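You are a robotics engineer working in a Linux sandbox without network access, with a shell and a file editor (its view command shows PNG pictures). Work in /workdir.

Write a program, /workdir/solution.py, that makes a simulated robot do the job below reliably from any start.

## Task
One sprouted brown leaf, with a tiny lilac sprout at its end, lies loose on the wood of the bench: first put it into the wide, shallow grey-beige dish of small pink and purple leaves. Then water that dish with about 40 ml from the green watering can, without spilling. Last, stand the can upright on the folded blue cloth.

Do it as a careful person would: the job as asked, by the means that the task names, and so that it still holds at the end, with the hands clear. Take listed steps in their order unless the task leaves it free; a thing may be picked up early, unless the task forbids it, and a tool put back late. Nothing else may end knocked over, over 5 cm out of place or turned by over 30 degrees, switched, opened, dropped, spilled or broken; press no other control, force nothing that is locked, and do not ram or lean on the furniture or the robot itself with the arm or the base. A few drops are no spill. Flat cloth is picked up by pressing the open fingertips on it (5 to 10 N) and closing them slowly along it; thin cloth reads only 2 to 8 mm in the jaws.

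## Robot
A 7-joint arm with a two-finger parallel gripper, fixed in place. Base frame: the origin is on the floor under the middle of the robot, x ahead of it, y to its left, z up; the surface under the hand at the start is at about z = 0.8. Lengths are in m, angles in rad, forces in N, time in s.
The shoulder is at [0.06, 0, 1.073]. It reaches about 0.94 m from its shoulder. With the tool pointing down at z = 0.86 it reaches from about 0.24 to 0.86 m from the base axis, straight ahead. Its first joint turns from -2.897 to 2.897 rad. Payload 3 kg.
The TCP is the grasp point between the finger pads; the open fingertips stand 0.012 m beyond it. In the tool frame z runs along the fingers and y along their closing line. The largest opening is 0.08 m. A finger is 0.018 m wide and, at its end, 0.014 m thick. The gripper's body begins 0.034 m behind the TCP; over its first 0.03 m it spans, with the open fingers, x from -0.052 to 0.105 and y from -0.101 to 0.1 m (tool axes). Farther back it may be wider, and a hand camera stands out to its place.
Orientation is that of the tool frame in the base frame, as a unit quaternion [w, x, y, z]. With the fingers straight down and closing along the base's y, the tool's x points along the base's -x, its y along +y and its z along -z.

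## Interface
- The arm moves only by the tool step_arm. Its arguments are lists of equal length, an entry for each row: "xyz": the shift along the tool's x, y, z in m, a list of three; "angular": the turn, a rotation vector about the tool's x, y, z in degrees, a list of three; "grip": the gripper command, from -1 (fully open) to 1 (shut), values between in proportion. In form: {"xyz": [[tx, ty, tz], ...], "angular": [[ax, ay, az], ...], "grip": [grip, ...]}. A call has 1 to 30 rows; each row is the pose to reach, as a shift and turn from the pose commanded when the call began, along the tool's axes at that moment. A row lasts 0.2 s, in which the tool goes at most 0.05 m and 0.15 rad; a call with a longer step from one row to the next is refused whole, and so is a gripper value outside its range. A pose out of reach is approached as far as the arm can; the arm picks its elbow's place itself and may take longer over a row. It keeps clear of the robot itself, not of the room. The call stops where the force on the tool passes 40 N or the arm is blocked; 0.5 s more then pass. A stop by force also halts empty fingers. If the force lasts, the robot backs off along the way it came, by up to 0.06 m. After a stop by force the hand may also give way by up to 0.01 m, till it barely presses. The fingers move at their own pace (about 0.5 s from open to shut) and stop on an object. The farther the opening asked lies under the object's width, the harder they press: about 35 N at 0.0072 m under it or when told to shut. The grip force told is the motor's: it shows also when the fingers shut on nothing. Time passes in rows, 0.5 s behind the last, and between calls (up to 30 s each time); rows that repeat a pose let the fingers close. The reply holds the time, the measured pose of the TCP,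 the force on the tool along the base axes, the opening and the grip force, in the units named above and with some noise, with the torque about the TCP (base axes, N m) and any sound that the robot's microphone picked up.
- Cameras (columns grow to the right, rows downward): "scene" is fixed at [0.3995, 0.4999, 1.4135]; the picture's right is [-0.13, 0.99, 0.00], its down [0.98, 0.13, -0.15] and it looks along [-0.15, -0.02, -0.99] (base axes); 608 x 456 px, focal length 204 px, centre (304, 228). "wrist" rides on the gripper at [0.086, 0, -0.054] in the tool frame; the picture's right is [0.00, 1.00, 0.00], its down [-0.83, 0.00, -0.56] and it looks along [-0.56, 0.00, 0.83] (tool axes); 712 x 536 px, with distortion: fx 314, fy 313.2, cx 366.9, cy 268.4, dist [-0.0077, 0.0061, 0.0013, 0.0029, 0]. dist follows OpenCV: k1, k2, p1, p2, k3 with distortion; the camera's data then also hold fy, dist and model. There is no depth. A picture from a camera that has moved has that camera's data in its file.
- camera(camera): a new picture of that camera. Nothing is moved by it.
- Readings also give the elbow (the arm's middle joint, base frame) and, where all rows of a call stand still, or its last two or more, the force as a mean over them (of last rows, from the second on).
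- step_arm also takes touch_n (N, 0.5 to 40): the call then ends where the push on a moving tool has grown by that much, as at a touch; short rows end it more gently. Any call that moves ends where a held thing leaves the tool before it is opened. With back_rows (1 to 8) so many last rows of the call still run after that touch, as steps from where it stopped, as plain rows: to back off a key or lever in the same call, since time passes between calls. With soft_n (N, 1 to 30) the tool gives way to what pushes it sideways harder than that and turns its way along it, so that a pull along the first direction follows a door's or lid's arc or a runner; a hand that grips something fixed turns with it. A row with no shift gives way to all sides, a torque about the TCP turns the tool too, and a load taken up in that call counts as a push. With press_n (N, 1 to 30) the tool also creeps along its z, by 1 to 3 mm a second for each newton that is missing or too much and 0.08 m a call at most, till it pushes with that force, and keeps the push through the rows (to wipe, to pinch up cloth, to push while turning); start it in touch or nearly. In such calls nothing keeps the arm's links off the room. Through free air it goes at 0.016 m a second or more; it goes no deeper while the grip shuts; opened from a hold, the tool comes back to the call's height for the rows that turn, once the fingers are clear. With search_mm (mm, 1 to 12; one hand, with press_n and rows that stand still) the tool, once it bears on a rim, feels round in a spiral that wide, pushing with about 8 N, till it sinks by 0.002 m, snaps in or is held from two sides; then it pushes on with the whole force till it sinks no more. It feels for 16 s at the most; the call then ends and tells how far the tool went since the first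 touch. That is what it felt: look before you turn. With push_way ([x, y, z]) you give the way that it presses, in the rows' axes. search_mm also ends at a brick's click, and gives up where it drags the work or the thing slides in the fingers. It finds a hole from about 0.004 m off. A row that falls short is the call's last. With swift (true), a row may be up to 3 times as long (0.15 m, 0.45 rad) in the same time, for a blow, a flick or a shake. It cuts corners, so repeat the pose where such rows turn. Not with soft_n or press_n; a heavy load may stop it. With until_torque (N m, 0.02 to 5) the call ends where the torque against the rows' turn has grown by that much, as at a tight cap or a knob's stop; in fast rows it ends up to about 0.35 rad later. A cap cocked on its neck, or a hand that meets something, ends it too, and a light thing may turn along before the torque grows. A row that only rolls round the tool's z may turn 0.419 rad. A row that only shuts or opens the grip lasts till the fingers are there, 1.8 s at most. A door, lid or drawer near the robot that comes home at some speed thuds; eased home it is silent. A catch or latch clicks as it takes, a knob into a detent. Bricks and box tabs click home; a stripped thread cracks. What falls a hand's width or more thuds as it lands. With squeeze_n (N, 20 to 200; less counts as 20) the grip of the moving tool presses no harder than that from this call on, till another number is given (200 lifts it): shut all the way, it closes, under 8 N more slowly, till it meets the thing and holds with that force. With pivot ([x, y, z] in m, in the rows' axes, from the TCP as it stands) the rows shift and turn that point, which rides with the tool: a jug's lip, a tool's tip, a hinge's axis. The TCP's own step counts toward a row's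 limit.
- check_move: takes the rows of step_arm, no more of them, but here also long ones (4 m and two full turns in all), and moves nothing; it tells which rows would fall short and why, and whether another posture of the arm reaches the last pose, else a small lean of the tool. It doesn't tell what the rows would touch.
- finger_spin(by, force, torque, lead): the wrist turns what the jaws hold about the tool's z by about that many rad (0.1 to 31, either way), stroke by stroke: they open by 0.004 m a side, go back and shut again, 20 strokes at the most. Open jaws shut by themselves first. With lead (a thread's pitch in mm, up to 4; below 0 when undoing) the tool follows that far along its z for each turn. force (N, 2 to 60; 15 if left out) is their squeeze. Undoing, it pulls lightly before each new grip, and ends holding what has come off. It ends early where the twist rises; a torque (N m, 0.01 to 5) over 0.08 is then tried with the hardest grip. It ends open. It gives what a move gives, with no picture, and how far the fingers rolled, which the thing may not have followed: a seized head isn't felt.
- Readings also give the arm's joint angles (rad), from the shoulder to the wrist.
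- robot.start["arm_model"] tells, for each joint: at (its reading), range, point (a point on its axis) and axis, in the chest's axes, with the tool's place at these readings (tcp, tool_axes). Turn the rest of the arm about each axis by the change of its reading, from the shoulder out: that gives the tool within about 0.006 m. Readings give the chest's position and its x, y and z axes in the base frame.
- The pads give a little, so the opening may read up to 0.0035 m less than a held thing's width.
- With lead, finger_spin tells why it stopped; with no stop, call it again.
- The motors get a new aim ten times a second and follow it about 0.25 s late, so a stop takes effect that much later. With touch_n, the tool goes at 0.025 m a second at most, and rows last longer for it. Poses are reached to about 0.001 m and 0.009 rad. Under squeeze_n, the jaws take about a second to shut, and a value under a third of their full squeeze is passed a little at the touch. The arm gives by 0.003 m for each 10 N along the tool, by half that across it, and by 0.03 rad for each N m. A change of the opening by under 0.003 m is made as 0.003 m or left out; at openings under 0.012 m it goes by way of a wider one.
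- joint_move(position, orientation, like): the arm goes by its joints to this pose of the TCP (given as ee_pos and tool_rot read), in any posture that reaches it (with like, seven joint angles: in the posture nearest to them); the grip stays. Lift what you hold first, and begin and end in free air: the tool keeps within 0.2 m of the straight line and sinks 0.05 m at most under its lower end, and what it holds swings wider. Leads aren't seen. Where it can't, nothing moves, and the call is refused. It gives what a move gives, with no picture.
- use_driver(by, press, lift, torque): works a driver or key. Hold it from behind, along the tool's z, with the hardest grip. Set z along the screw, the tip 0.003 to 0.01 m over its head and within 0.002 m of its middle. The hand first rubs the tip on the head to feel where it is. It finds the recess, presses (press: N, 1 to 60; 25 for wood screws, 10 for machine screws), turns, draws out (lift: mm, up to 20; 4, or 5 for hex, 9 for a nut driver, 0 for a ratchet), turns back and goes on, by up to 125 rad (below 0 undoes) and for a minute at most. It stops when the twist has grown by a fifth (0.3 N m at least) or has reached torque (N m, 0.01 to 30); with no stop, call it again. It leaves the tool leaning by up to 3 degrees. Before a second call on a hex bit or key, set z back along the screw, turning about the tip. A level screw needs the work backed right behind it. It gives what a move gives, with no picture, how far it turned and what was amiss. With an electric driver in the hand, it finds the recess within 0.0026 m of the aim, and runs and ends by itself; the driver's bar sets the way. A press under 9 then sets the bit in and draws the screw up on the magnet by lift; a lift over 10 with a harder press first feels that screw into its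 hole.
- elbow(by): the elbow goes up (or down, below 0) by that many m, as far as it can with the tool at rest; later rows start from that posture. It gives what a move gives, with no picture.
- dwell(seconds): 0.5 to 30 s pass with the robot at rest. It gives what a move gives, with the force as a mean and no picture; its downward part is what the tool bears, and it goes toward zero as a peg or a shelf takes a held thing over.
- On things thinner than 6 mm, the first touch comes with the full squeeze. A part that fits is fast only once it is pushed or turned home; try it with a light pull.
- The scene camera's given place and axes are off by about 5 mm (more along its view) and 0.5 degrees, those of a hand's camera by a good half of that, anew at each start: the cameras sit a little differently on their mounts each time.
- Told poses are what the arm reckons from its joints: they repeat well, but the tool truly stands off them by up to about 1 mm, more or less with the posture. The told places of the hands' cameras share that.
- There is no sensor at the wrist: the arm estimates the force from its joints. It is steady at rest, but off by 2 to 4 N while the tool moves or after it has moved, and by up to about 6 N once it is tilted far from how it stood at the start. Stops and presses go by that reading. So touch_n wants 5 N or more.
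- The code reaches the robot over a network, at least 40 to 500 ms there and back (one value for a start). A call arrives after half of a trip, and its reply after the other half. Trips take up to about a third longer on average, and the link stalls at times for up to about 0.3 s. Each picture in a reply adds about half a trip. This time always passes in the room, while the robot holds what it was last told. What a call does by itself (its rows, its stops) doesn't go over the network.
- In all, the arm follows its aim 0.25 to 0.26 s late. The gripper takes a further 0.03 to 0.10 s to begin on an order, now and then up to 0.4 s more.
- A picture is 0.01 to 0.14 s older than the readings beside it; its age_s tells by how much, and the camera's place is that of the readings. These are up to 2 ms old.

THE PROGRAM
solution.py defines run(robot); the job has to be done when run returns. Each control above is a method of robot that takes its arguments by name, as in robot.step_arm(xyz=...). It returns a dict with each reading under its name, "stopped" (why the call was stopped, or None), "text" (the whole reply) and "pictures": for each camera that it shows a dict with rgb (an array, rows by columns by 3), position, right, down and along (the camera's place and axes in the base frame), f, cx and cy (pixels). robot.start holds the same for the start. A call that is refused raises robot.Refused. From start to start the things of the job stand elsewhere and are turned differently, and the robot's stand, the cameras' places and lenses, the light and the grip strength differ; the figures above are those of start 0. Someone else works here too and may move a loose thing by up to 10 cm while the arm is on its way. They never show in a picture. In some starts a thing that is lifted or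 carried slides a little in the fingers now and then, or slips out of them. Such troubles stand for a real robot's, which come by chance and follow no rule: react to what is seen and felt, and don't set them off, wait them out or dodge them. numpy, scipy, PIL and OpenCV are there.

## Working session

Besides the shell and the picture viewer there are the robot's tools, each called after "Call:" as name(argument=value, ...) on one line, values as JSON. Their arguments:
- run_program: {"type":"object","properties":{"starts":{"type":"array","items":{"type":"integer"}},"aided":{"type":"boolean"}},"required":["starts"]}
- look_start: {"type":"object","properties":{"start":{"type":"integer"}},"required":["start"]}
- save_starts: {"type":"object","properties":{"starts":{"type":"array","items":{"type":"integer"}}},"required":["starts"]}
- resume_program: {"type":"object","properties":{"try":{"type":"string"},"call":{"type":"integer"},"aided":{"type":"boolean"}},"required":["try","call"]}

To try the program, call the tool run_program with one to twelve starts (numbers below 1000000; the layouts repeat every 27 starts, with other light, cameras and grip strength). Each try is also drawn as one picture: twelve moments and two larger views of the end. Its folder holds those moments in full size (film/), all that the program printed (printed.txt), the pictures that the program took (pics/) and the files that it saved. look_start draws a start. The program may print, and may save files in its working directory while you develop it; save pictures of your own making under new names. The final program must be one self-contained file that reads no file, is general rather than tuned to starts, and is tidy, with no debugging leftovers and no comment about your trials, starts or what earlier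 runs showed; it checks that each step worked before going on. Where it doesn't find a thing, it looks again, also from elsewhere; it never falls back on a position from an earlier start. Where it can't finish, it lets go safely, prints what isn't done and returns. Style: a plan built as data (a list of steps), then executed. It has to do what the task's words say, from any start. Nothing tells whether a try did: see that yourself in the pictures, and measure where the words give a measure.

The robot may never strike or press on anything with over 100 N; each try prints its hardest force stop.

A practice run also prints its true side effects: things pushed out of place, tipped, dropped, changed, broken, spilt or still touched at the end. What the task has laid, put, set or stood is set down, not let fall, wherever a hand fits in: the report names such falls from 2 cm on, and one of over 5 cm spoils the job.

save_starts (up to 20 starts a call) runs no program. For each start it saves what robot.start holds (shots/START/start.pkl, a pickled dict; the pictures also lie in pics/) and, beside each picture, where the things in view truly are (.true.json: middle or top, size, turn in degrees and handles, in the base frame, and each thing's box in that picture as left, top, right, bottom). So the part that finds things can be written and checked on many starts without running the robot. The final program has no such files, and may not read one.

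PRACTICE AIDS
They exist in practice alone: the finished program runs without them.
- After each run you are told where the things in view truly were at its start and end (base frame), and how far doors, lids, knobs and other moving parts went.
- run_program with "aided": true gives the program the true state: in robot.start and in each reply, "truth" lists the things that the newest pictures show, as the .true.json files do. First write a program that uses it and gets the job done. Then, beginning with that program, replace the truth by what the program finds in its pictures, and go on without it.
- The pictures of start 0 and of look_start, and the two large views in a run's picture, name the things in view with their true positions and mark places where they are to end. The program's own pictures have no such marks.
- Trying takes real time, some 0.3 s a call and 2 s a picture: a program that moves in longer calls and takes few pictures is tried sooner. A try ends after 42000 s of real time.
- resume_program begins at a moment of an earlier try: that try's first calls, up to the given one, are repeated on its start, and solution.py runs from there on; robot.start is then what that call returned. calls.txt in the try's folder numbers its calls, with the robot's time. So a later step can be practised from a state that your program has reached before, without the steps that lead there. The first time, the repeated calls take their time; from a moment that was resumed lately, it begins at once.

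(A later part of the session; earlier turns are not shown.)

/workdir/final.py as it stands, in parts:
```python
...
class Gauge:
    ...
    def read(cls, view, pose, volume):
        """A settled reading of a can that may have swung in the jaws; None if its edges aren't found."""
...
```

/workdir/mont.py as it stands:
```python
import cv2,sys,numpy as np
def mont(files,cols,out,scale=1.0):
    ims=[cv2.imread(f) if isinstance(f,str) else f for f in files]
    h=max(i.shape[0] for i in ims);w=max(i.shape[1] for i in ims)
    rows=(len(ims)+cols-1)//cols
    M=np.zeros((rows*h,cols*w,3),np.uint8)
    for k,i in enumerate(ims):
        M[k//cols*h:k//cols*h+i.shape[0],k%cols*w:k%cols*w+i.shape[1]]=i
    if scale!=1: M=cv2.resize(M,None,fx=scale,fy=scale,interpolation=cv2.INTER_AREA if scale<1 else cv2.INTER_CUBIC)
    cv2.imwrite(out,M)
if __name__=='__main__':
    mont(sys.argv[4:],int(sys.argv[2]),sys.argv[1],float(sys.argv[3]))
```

```bash
cd /workdir && cmp solution.py final.py && wc -l solution.py && python -c "import ast;ast.parse(open('solution.py').read())" && grep -nE "open\(|truth|pickle|imwrite|imread|np\.save|np\.load" solution.py | head
```

```text
1514 solution.py
```

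Call:
run_program(starts=[121501,124203,126905,129607,132309,135011,137714,140416,143118,145820,148523,151226])

```text
start 121501: the program ran to its end; ended at 321 s after 182 calls; force stops 0; side effects: none; picture: runs/049_start121501/film.png
truly, at the start (base frame, m): sprouted brown leaf middle [0.227, 0.524, 0.809], turned 52.0 degrees; leaf dish middle [0.194, 0.825, 0.819], turned 0.0 degrees; watering can middle [0.565, 0.568, 0.894], turned -111.0 degrees; folded cleaning cloth middle [0.176, 0.347, 0.81], turned 16.0 degrees
truly, at the end (base frame, m): sprouted brown leaf middle [0.184, 0.798, 0.833], turned 31.0 degrees; leaf dish middle [0.194, 0.825, 0.819], turned 0.0 degrees; watering can middle [0.217, 0.338, 0.914], turned 166.0 degrees; folded cleaning cloth middle [0.176, 0.347, 0.81], turned 16.0 degrees
Trouble: the can doesn't tip with the hand.
Poured 35 ml.
Done.

start 124203: the program ran to its end; ended at 193 s after 128 calls; force stops 0; side effects: none; picture: runs/049_start124203/film.png
truly, at the start (base frame, m): sprouted brown leaf middle [0.227, 0.524, 0.809], turned 52.0 degrees; leaf dish middle [0.194, 0.825, 0.819], turned 0.0 degrees; watering can middle [0.49, 0.584, 0.894], turned 141.0 degrees; folded cleaning cloth middle [0.386, 0.328, 0.81], turned -134.0 degrees; bare green leaf middle [0.215, 0.738, 0.821], turned 0.0 degrees; sprouted pink leaf middle [0.146, 0.754, 0.824], turned 0.0 degrees; sprouted shrivelled leaf middle [0.177, 0.758, 0.823], turned 0.0 degrees; wide clay saucer middle [-0.09, 0.595, 0.811], turned 0.0 degrees; bare shrivelled leaf middle [0.263, 0.765, 0.82], turned 3.0 degrees; sprouted purple leaf middle [0.218, 0.776, 0.823], turned 0.0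 degrees; sprouted pink leaf middle [0.164, 0.798, 0.824], turned 0.0 degrees
truly, at the end (base frame, m): sprouted brown leaf middle [0.184, 0.799, 0.834], turned 32.0 degrees; leaf dish middle [0.194, 0.825, 0.819], turned 0.0 degrees; watering can middle [0.417, 0.345, 0.914], turned -165.0 degrees; folded cleaning cloth middle [0.386, 0.328, 0.81], turned -134.0 degrees
Poured 44 ml.
Done.

start 126905: the program ran to its end; ended at 224 s after 124 calls; force stops 0; side effects: none; picture: runs/049_start126905/film.png
truly, at the start (base frame, m): sprouted brown leaf middle [0.349, 0.538, 0.809], turned 132.0 degrees; leaf dish middle [0.294, 0.825, 0.819], turned 0.0 degrees; watering can middle [0.722, 0.544, 0.894], turned -159.0 degrees; folded cleaning cloth middle [0.381, 0.343, 0.81], turned -157.0 degrees; bare green leaf middle [0.315, 0.738, 0.821], turned 0.0 degrees; sprouted shrivelled leaf middle [0.277, 0.758, 0.823], turned 0.0 degrees; sprouted pink leaf middle [0.246, 0.754, 0.824], turned 0.0 degrees; callused leaf middle [0.047, 0.596, 0.81], turned 0.0 degrees; bare shrivelled leaf middle [0.363, 0.765, 0.82], turned 3.0 degrees; sprouted purple leaf middle [0.318, 0.776, 0.823], turned 0.0 degrees; callused leaf middle [0.034, 0.624, 0.808], turned 0.0 degrees; sprouted pink leaf middle [0.264, 0.798, 0.824], turned 0.0 degrees; sprouted purple leaf middle [0.347, 0.802, 0.823], turned 0.0 degrees; wide clay saucer middle [0.01, 0.595, 0.811], turned 0.0 degrees; bare green leaf middle [0.227, 0.794, 0.821], turned 0.0 degrees; callused leaf middle [-0.011, 0.566, 0.809], turned 0.0 degrees
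truly, at the end (base frame, m): sprouted brown leaf middle [0.275, 0.782, 0.834], turned 178.0 degrees; leaf dish middle [0.294, 0.825, 0.819], turned 0.0 degrees; watering can middle [0.421, 0.35, 0.914], turned -178.0 degrees; folded cleaning cloth middle [0.381, 0.343, 0.81], turned -157.0 degrees
Trouble: the can isn't in the fingers.
Trouble: the dish hasn't got its water.
Poured 38 ml.
Done.

start 129607: the program ran to its end; ended at 219 s after 142 calls; force stops 0; side effects: none; picture: runs/049_start129607/film.png
truly, at the start (base frame, m): sprouted brown leaf middle [0.141, 0.54, 0.809], turned 106.0 degrees; leaf dish middle [0.144, 0.825, 0.819], turned 0.0 degrees; watering can middle [0.606, 0.618, 0.894], turned 153.0 degrees; folded cleaning cloth middle [0.297, 0.324, 0.81], turned 166.0 degrees; callused leaf middle [-0.111, 0.567, 0.809], turned 0.0 degrees; callused leaf middle [-0.161, 0.566, 0.809], turned 0.0 degrees; callused leaf middle [-0.103, 0.596, 0.81], turned 0.0 degrees; wide clay saucer middle [-0.14, 0.595, 0.811], turned 0.0 degrees; callused leaf middle [-0.18, 0.596, 0.81], turned 0.0 degrees; callused leaf middle [-0.116, 0.624, 0.808], turned 0.0 degrees
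truly, at the end (base frame, m): sprouted brown leaf middle [0.135, 0.798, 0.833], turned 35.0 degrees; leaf dish middle [0.144, 0.825, 0.819], turned 0.0 degrees; watering can middle [0.339, 0.319, 0.914], turned 165.0 degrees; folded cleaning cloth middle [0.297, 0.324, 0.81], turned 166.0 degrees
Poured 42 ml.
Done.

start 132309: the program ran to its end; ended at 238 s after 158 calls; force stops 0; side effects: none; picture: runs/049_start132309/film.png
truly, at the start (base frame, m): sprouted brown leaf middle [0.277, 0.524, 0.809], turned 52.0 degrees; leaf dish middle [0.244, 0.825, 0.819], turned 0.0 degrees; watering can middle [0.71, 0.611, 0.894], turned 150.0 degrees; folded cleaning cloth middle [0.325, 0.36, 0.81], turned 115.0 degrees; callused leaf middle [-0.011, 0.567, 0.809], turned 0.0 degrees; callused leaf middle [-0.003, 0.596, 0.81], turned 0.0 degrees
truly, at the end (base frame, m): sprouted brown leaf middle [0.234, 0.798, 0.834], turned 24.0 degrees; leaf dish middle [0.244, 0.825, 0.819], turned 0.0 degrees; watering can middle [0.368, 0.377, 0.914], turned -166.0 degrees; folded cleaning cloth middle [0.325, 0.36, 0.81], turned 115.0 degrees
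Poured 39 ml.
Done.

start 135011: the program ran to its end; ended at 218 s after 164 calls; force stops 0; side effects: none; picture: runs/049_start135011/film.png
truly, at the start (base frame, m): sprouted brown leaf middle [0.471, 0.193, 0.809], turned -118.0 degrees; leaf dish middle [0.775, 0.206, 0.819], turned -90.0 degrees; watering can middle [0.575, -0.204, 0.894], turned -86.0 degrees; folded cleaning cloth middle [0.304, 0.36, 0.81], turned 78.0 degrees; callused leaf middle [0.517, 0.461, 0.809], turned -90.0 degrees; callused leaf middle [0.546, 0.453, 0.81], turned -90.0 degrees; bare green leaf middle [0.688, 0.185, 0.821], turned -90.0 degrees; sprouted pink leaf middle [0.704, 0.254, 0.824], turned -90.0 degrees; callused leaf middle [0.574, 0.466, 0.808], turned -90.0 degrees; sprouted shrivelled leaf middle [0.708, 0.223, 0.823], turned -90.0 degrees; wide clay saucer middle [0.545, 0.49, 0.811], turned -90.0 degrees; callused leaf middle [0.516, 0.511, 0.809], turned -90.0 degrees; sprouted purple leaf middle [0.726, 0.182, 0.823], turned -90.0 degrees; bare shrivelled leaf middle [0.715, 0.136, 0.82], turned -88.0 degrees; callused leaf middle [0.546, 0.53, 0.81], turned -90.0 degrees; bare green leaf middle [0.744, 0.273, 0.821], turned -90.0 degrees
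truly, at the end (base frame, m): sprouted brown leaf middle [0.778, 0.217, 0.828], turned 157.0 degrees; leaf dish middle [0.775, 0.206, 0.819], turned -90.0 degrees; watering can middle [0.353, 0.353, 0.914], turned 177.0 degrees; folded cleaning cloth middle [0.304, 0.36, 0.81], turned 78.0 degrees
Poured 35 ml.
Done.

start 137714: the program ran to its end; ended at 214 s after 131 calls; force stops 0; side effects: none; picture: runs/049_start137714/film.png
truly, at the start (base frame, m): sprouted brown leaf middle [0.292, 0.53, 0.809], turned 145.0 degrees; leaf dish middle [0.294, 0.825, 0.819], turned 0.0 degrees; watering can middle [0.625, 0.609, 0.894], turned 159.0 degrees; folded cleaning cloth middle [0.553, 0.34, 0.81], turned 66.0 degrees; callused leaf middle [0.039, 0.567, 0.809], turned 0.0 degrees; callused leaf middle [0.047, 0.596, 0.81], turned 0.0 degrees; callused leaf middle [-0.011, 0.566, 0.809], turned 0.0 degrees; wide clay saucer middle [0.01, 0.595, 0.811], turned 0.0 degrees; callused leaf middle [0.034, 0.624, 0.808], turned 0.0 degrees
truly, at the end (base frame, m): sprouted brown leaf middle [0.28, 0.777, 0.835], turned -174.0 degrees; leaf dish middle [0.294, 0.825, 0.819], turned 0.0 degrees; watering can middle [0.586, 0.366, 0.914], turned -154.0 degrees; folded cleaning cloth middle [0.553, 0.34, 0.81], turned 66.0 degrees
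Poured 39 ml.
Done.

start 140416: the program ran to its end; ended at 279 s after 183 calls; force stops 0; side effects: none; picture: runs/049_start140416/film.png
truly, at the start (base frame, m): sprouted brown leaf middle [0.26, 0.539, 0.809], turned -109.0 degrees; leaf dish middle [0.244, 0.825, 0.819], turned 0.0 degrees; watering can middle [0.581, 0.558, 0.894], turned 141.0 degrees; folded cleaning cloth middle [0.109, 0.339, 0.81], turned -144.0 degrees
truly, at the end (base frame, m): sprouted brown leaf middle [0.237, 0.801, 0.836], turned -158.0 degrees; leaf dish middle [0.244, 0.825, 0.819], turned 0.0 degrees; watering can middle [0.151, 0.333, 0.914], turned 165.0 degrees; folded cleaning cloth middle [0.109, 0.339, 0.81], turned -144.0 degrees
Poured 43 ml.
Done.

start 143118: the program ran to its end; ended at 172 s after 131 calls; force stops 0; side effects: none; picture: runs/049_start143118/film.png
truly, at the start (base frame, m): sprouted brown leaf middle [0.311, 0.505, 0.809], turned 110.0 degrees; leaf dish middle [0.294, 0.825, 0.819], turned 0.0 degrees; watering can middle [0.571, 0.53, 0.894], turned -64.0 degrees; folded cleaning cloth middle [0.327, 0.324, 0.81], turned 145.0 degrees
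truly, at the end (base frame, m): sprouted brown leaf middle [0.278, 0.774, 0.834], turned -172.0 degrees; leaf dish middle [0.294, 0.825, 0.819], turned 0.0 degrees; watering can middle [0.37, 0.329, 0.914], turned 174.0 degrees; folded cleaning cloth middle [0.327, 0.324, 0.81], turned 145.0 degrees
Poured 40 ml.
Done.

start 145820: the program ran to its end; ended at 159 s after 128 calls; force stops 0; side effects: none; picture: runs/049_start145820/film.png
truly, at the start (base frame, m): sprouted brown leaf middle [0.48, 0.194, 0.809], turned 28.0 degrees; leaf dish middle [0.775, 0.206, 0.819], turned -90.0 degrees; watering can middle [0.562, -0.219, 0.894], turned 85.0 degrees; folded cleaning cloth middle [0.314, 0.287, 0.81], turned 149.0 degrees; bare green leaf middle [0.688, 0.185, 0.821], turned -90.0 degrees; bare shrivelled leaf middle [0.715, 0.137, 0.82], turned -87.0 degrees
truly, at the end (base frame, m): sprouted brown leaf middle [0.775, 0.211, 0.834], turned -50.0 degrees; leaf dish middle [0.775, 0.206, 0.819], turned -90.0 degrees; watering can middle [0.358, 0.26, 0.914], turned 150.0 degrees; folded cleaning cloth middle [0.314, 0.287, 0.81], turned 149.0 degrees
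Poured 39 ml.
Done.

start 148523: the program ran to its end; ended at 236 s after 143 calls; force stops 0; side effects: none; picture: runs/049_start148523/film.png
truly, at the start (base frame, m): sprouted brown leaf middle [0.292, 0.503, 0.809], turned -80.0 degrees; leaf dish middle [0.244, 0.825, 0.819], turned 0.0 degrees; watering can middle [0.566, 0.524, 0.894], turned -132.0 degrees; folded cleaning cloth middle [0.26, 0.327, 0.81], turned 135.0 degrees; callused leaf middle [-0.061, 0.566, 0.809], turned 0.0 degrees; callused leaf middle [-0.08, 0.596, 0.81], turned 0.0 degrees; callused leaf middle [-0.011, 0.567, 0.809], turned 0.0 degrees; leaf brush middle [-0.26, 0.57, 0.805], turned 20.0 degrees; wide clay saucer middle [-0.04, 0.595, 0.811], turned 0.0 degrees; callused leaf middle [-0.003, 0.596, 0.81], turned 0.0 degrees; callused leaf middle [-0.016, 0.624, 0.808], turned 0.0 degrees; bare long green leaf middle [-0.07, 0.759, 0.873], turned 0.0 degrees; sprouted long green leaf middle [-0.088, 0.768, 0.875], turned 0.0 degrees; sprouted shrivelled leaf middle [-0.108, 0.776, 0.873], turned 1.0 degrees; sprouted yellowed leaf middle [-0.049, 0.768, 0.874], turned 0.0 degrees; pot of soil middle [-0.27, 0.71, 0.839], turned 0.0 degrees
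truly, at the end (base frame, m): sprouted brown leaf middle [0.24, 0.834, 0.83], turned -133.0 degrees; leaf dish middle [0.244, 0.825, 0.819], turned 0.0 degrees; watering can middle [0.299, 0.311, 0.914], turned 155.0 degrees; folded cleaning cloth middle [0.26, 0.327, 0.81], turned 135.0 degrees
Poured 43 ml.
Trouble: the can isn't in the fingers.
Trouble: the can hasn't been set down on the cloth.
Done.

start 151226: the program ran to its end; ended at 184 s after 131 calls; force stops 0; side effects: none; picture: runs/049_start151226/film.png
truly, at the start (base frame, m): sprouted brown leaf middle [0.245, 0.535, 0.809], turned -24.0 degrees; leaf dish middle [0.194, 0.825, 0.819], turned 0.0 degrees; watering can middle [0.475, 0.568, 0.894], turned -178.0 degrees; folded cleaning cloth middle [0.111, 0.314, 0.81], turned 174.0 degrees
truly, at the end (base frame, m): sprouted brown leaf middle [0.184, 0.799, 0.834], turned 36.0 degrees; leaf dish middle [0.194, 0.825, 0.819], turned 0.0 degrees; watering can middle [0.148, 0.303, 0.914], turned 154.0 degrees; folded cleaning cloth middle [0.111, 0.314, 0.81], turned 174.0 degrees
Poured 42 ml.
Done.
```

View /workdir/runs/049_start121501/film.png

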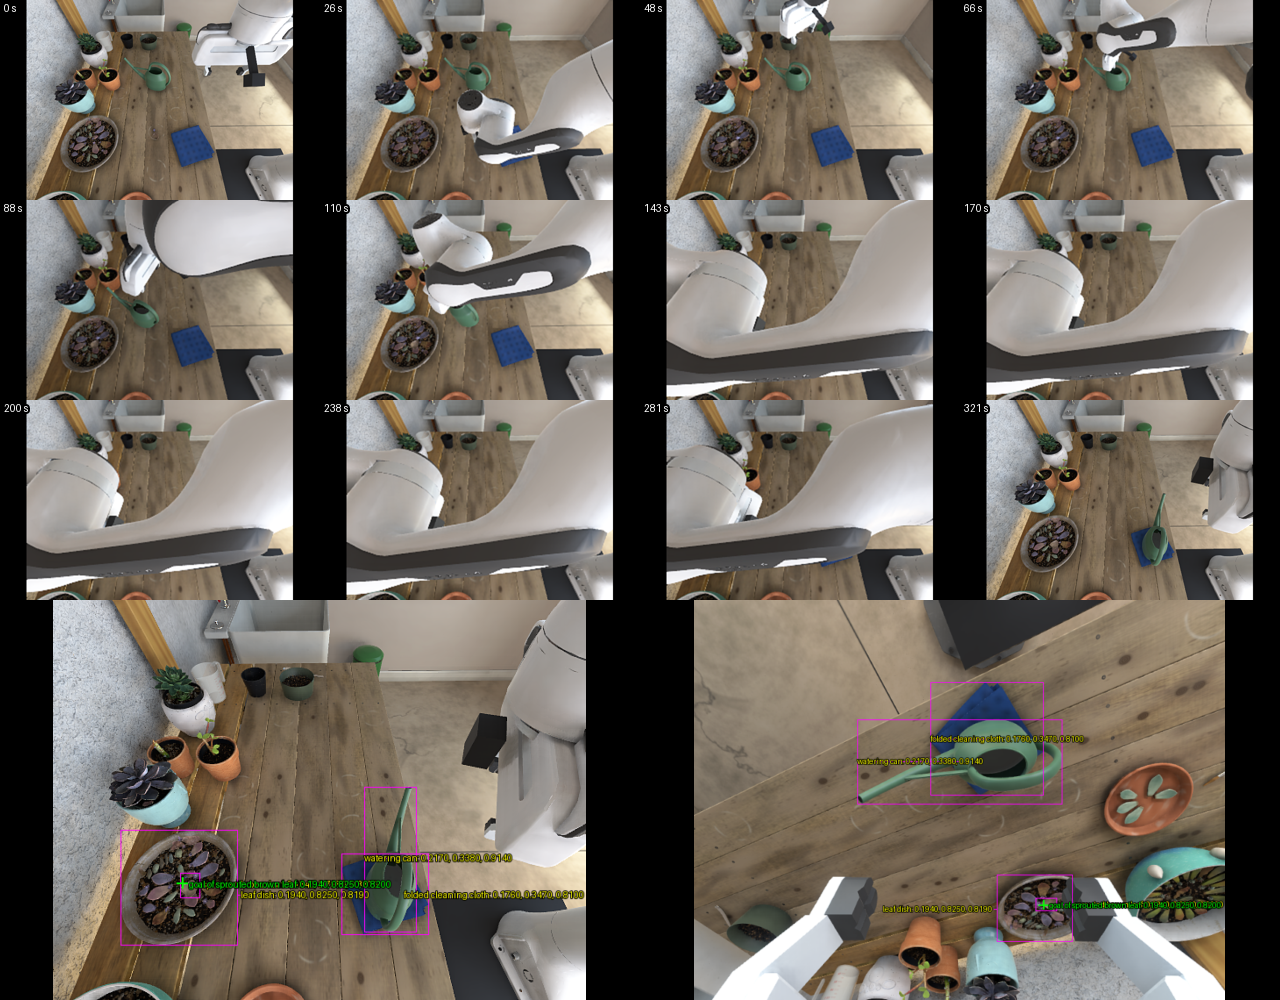

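View /workdir/runs/049_start148523/film.png

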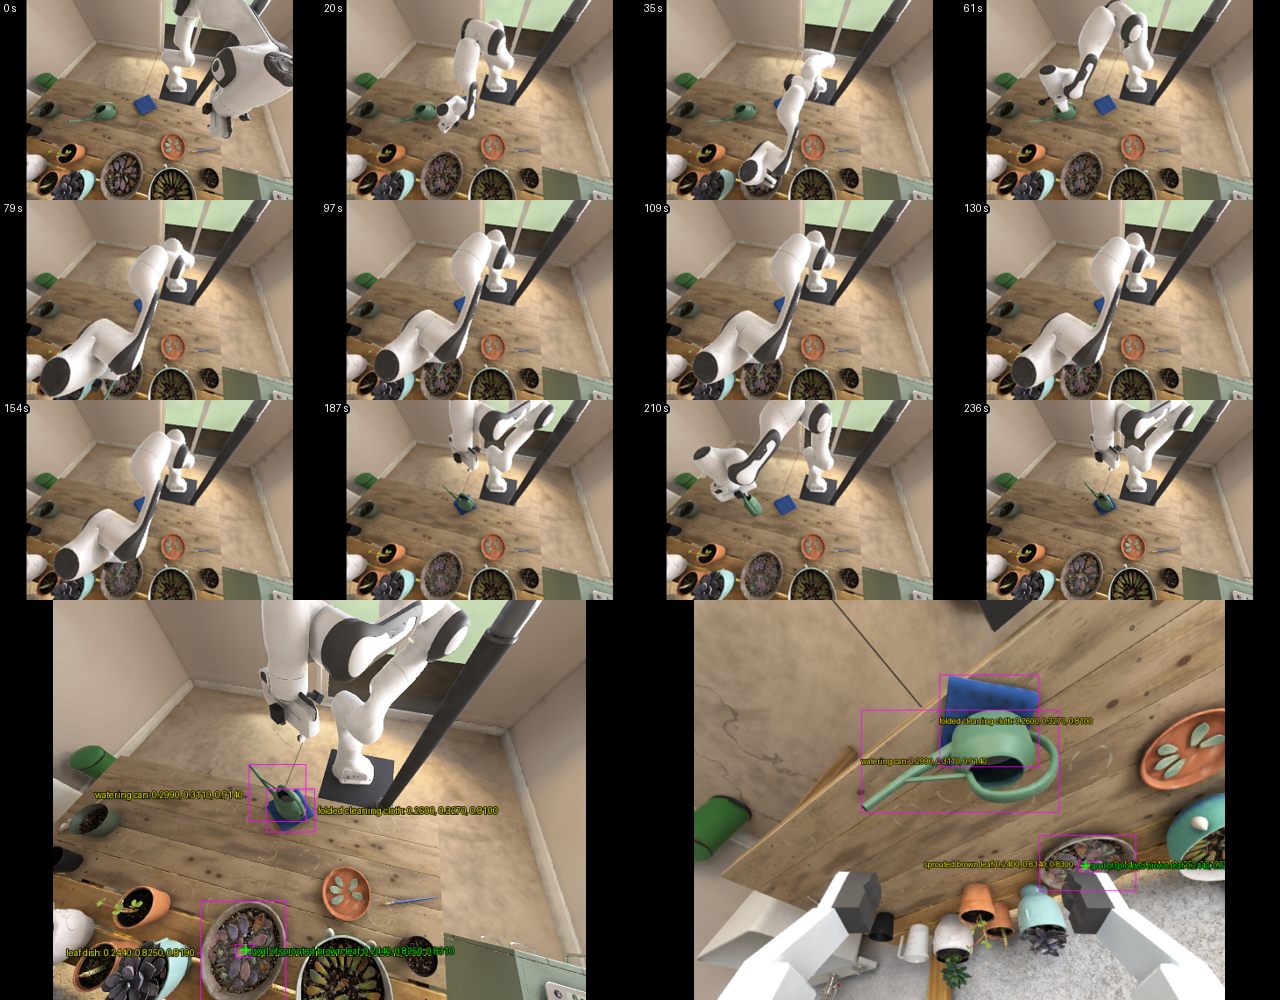

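View /workdir/runs/049_start126905/film.png

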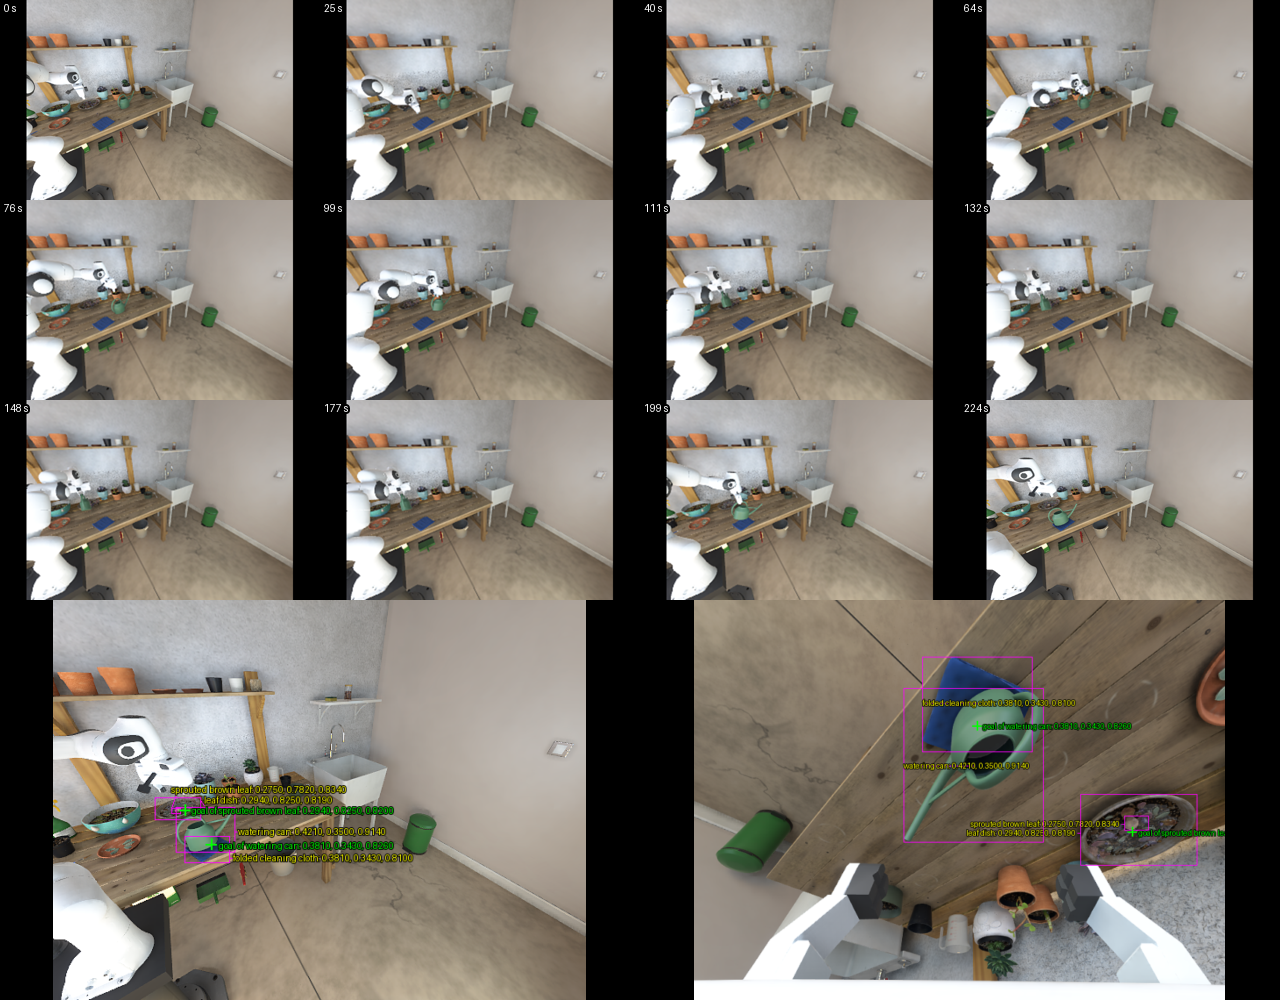

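```bash
cd /workdir && ls runs/049_start121501 && cut -c1-220 runs/049_start121501/calls.txt | sed -n 50,185p
```

```text
calls.txt
film
film.png
pics
printed.txt
solution.py
50 128.4 s step_arm
51 130.2 s dwell
52 130.7 s camera
53 133.6 s step_arm
54 135.4 s dwell
55 135.9 s camera
56 138.0 s step_arm
57 139.9 s dwell
58 140.4 s camera
59 142.7 s dwell
60 143.1 s camera
61 145.4 s dwell
62 145.9 s camera
63 148.1 s dwell
64 148.7 s camera
65 150.9 s dwell
66 151.4 s camera
67 152.3 s camera
68 154.3 s dwell
69 154.9 s camera
70 156.7 s step_arm
71 158.3 s dwell
72 158.9 s camera
73 160.9 s dwell
74 161.4 s camera
75 163.5 s dwell
76 164.0 s camera
77 165.8 s step_arm
78 167.4 s dwell
79 168.0 s camera
80 170.0 s dwell
81 170.5 s camera
82 172.6 s dwell
83 173.1 s camera
84 175.0 s step_arm
85 176.6 s dwell
86 177.1 s camera
87 179.2 s dwell
88 179.7 s camera
89 181.8 s dwell
90 182.4 s camera
91 184.3 s step_arm
92 185.8 s dwell
93 186.4 s camera
94 188.4 s dwell
95 188.9 s camera
96 191.0 s dwell
97 191.5 s camera
98 193.5 s dwell
99 194.1 s camera
100 196.1 s dwell
101 196.6 s camera
102 198.4 s step_arm
103 200.0 s dwell
104 200.5 s camera
105 202.5 s dwell
106 203.1 s camera
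107 205.1 s step_arm
108 206.9 s dwell
109 207.4 s camera
110 209.6 s dwell
111 210.2 s camera
112 212.4 s dwell
113 212.9 s camera
114 215.1 s dwell
115 215.6 s camera
116 216.5 s camera
117 218.4 s step_arm
118 220.0 s dwell
119 220.5 s camera
120 222.5 s dwell
121 223.2 s camera
122 225.1 s dwell
123 225.7 s camera
124 227.5 s step_arm
125 229.1 s dwell
126 229.6 s camera
127 231.6 s dwell
128 232.1 s camera
129 234.1 s dwell
130 234.6 s camera
131 236.4 s step_arm
132 238.0 s dwell
133 238.5 s camera
134 240.5 s dwell
135 241.0 s camera
136 243.1 s dwell
137 243.6 s camera
138 245.4 s step_arm
139 247.0 s dwell
140 247.5 s camera
141 249.5 s dwell
142 250.1 s camera
143 252.1 s dwell
144 252.6 s camera
145 254.5 s step_arm
146 256.1 s dwell
147 256.6 s camera
148 258.7 s dwell
149 259.2 s camera
150 261.2 s dwell
151 261.7 s camera
152 264.5 s step_arm
153 266.2 s dwell
154 266.7 s camera
155 268.7 s dwell
156 269.2 s camera
157 271.3 s dwell
158 271.8 s camera
159 273.9 s step_arm
160 275.5 s dwell
161 276.0 s camera
162 278.1 s dwell
163 278.7 s camera
164 280.7 s dwell
165 281.2 s camera
166 282.2 s camera
167 285.5 s step_arm
168 290.9 s step_arm
169 291.4 s camera
170 292.4 s camera
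171 296.4 s step_arm
172 300.4 s step_arm
173 301.1 s camera
174 305.4 s step_arm
175 307.6 s step_arm
176 308.1 s camera
177 310.8 s step_arm
178 311.3 s camera
179 314.4 s step_arm
180 314.9 s camera
181 320.2 s step_arm
182 320.7 s camera
```

```bash
cd /workdir && cat runs/049_start121501/printed.txt; sed -n 18,52p runs/049_start121501/calls.txt | tr '\n' ';'; echo; ls runs/049_start121501/pics | grep png | tr '\n' ' '; echo; cat dev/pics.py; grep -n "doesn't tip" solution.py
```

```text
Trouble: the can doesn't tip with the hand.
Poured 35 ml.
Done.
18 44.0 s camera;19 48.5 s step_arm;20 49.0 s camera;21 51.4 s step_arm;22 51.9 s camera;23 55.8 s step_arm;24 56.3 s camera;25 61.0 s step_arm;26 66.4 s step_arm;27 69.0 s step_arm;28 73.8 s step_arm;29 78.5 s step_arm;30 80.7 s step_arm;31 81.2 s camera;32 84.3 s step_arm;33 84.8 s camera;34 88.0 s step_arm;35 88.5 s camera;36 94.0 s step_arm;37 98.4 s step_arm;38 99.0 s camera;39 103.7 s step_arm;40 106.2 s step_arm;41 110.1 s step_arm;42 111.7 s step_arm;43 112.2 s camera;44 114.1 s step_arm;45 117.8 s step_arm;46 118.2 s camera;47 119.3 s camera;48 124.2 s step_arm;49 124.7 s camera;50 128.4 s step_arm;51 130.2 s dwell;52 130.7 s camera;
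000_scene.png 000_wrist.png 002_wrist.png 005_wrist.png 007_wrist.png 015_wrist.png 023_wrist.png 026_wrist.png 028_wrist.png 031_wrist.png 042_wrist.png 044_wrist.png 047_wrist.png 051_wrist.png 058_wrist.png 062_wrist.png 063_wrist.png 066_wrist.png 069_wrist.png 073_wrist.png 076_wrist.png 079_wrist.png 081_wrist.png 083_wrist.png 086_wrist.png 087_wrist.png 089_wrist.png 092_wrist.png 095_wrist.png 097_wrist.png 100_wrist.png 103_wrist.png 105_wrist.png 108_wrist.png 111_wrist.png 113_wrist.png 116_wrist.png 118_wrist.png 121_wrist.png 123_wrist.png 125_wrist.png 129_wrist.png 131_wrist.png 134_wrist.png 136_wrist.png 139_wrist.png 141_wrist.png 142_wrist.png 145_wrist.png 147_wrist.png 150_wrist.png 153_wrist.png 155_wrist.png 157_wrist.png 161_wrist.png 163_wrist.png 165_wrist.png 168_wrist.png 170_wrist.png 173_wrist.png 176_wrist.png 178_wrist.png 180_wrist.png 184_wrist.png 186_wrist.png 188_wrist.png 191_wrist.png 193_wrist.png 196_wrist.png 197_wrist.png 200_wrist.png 201_wrist.png 205_wrist.png 208_wrist.png 210_wrist.png 213_wrist.png 215_wrist.png 
"""python dev/pics.py RUN_startS cols scale call... : wrist pictures of a final-build run"""
import cv2,sys,glob
sys.path.insert(0,'.')
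from mont import mont
d='runs/'+sys.argv[1]
calls=[int(l.split()[0]) for l in open(d+'/calls.txt') if 'camera' in l]; files=sorted(glob.glob(d+'/pics/*_wrist.png'))[1:]
print(len(calls),len(files)); ims=[]
for n in map(int,sys.argv[4:]):
    im=cv2.imread(files[calls.index(n)]); cv2.putText(im,str(n),(5,30),0,1,(0,255,255),2); ims.append(im)
mont(ims,int(sys.argv[2]),'v/a.png',float(sys.argv[3]))
1322:            raise Trouble("the can doesn't tip with the hand")
1381:        raise Trouble("the can doesn't tip with the hand")
```

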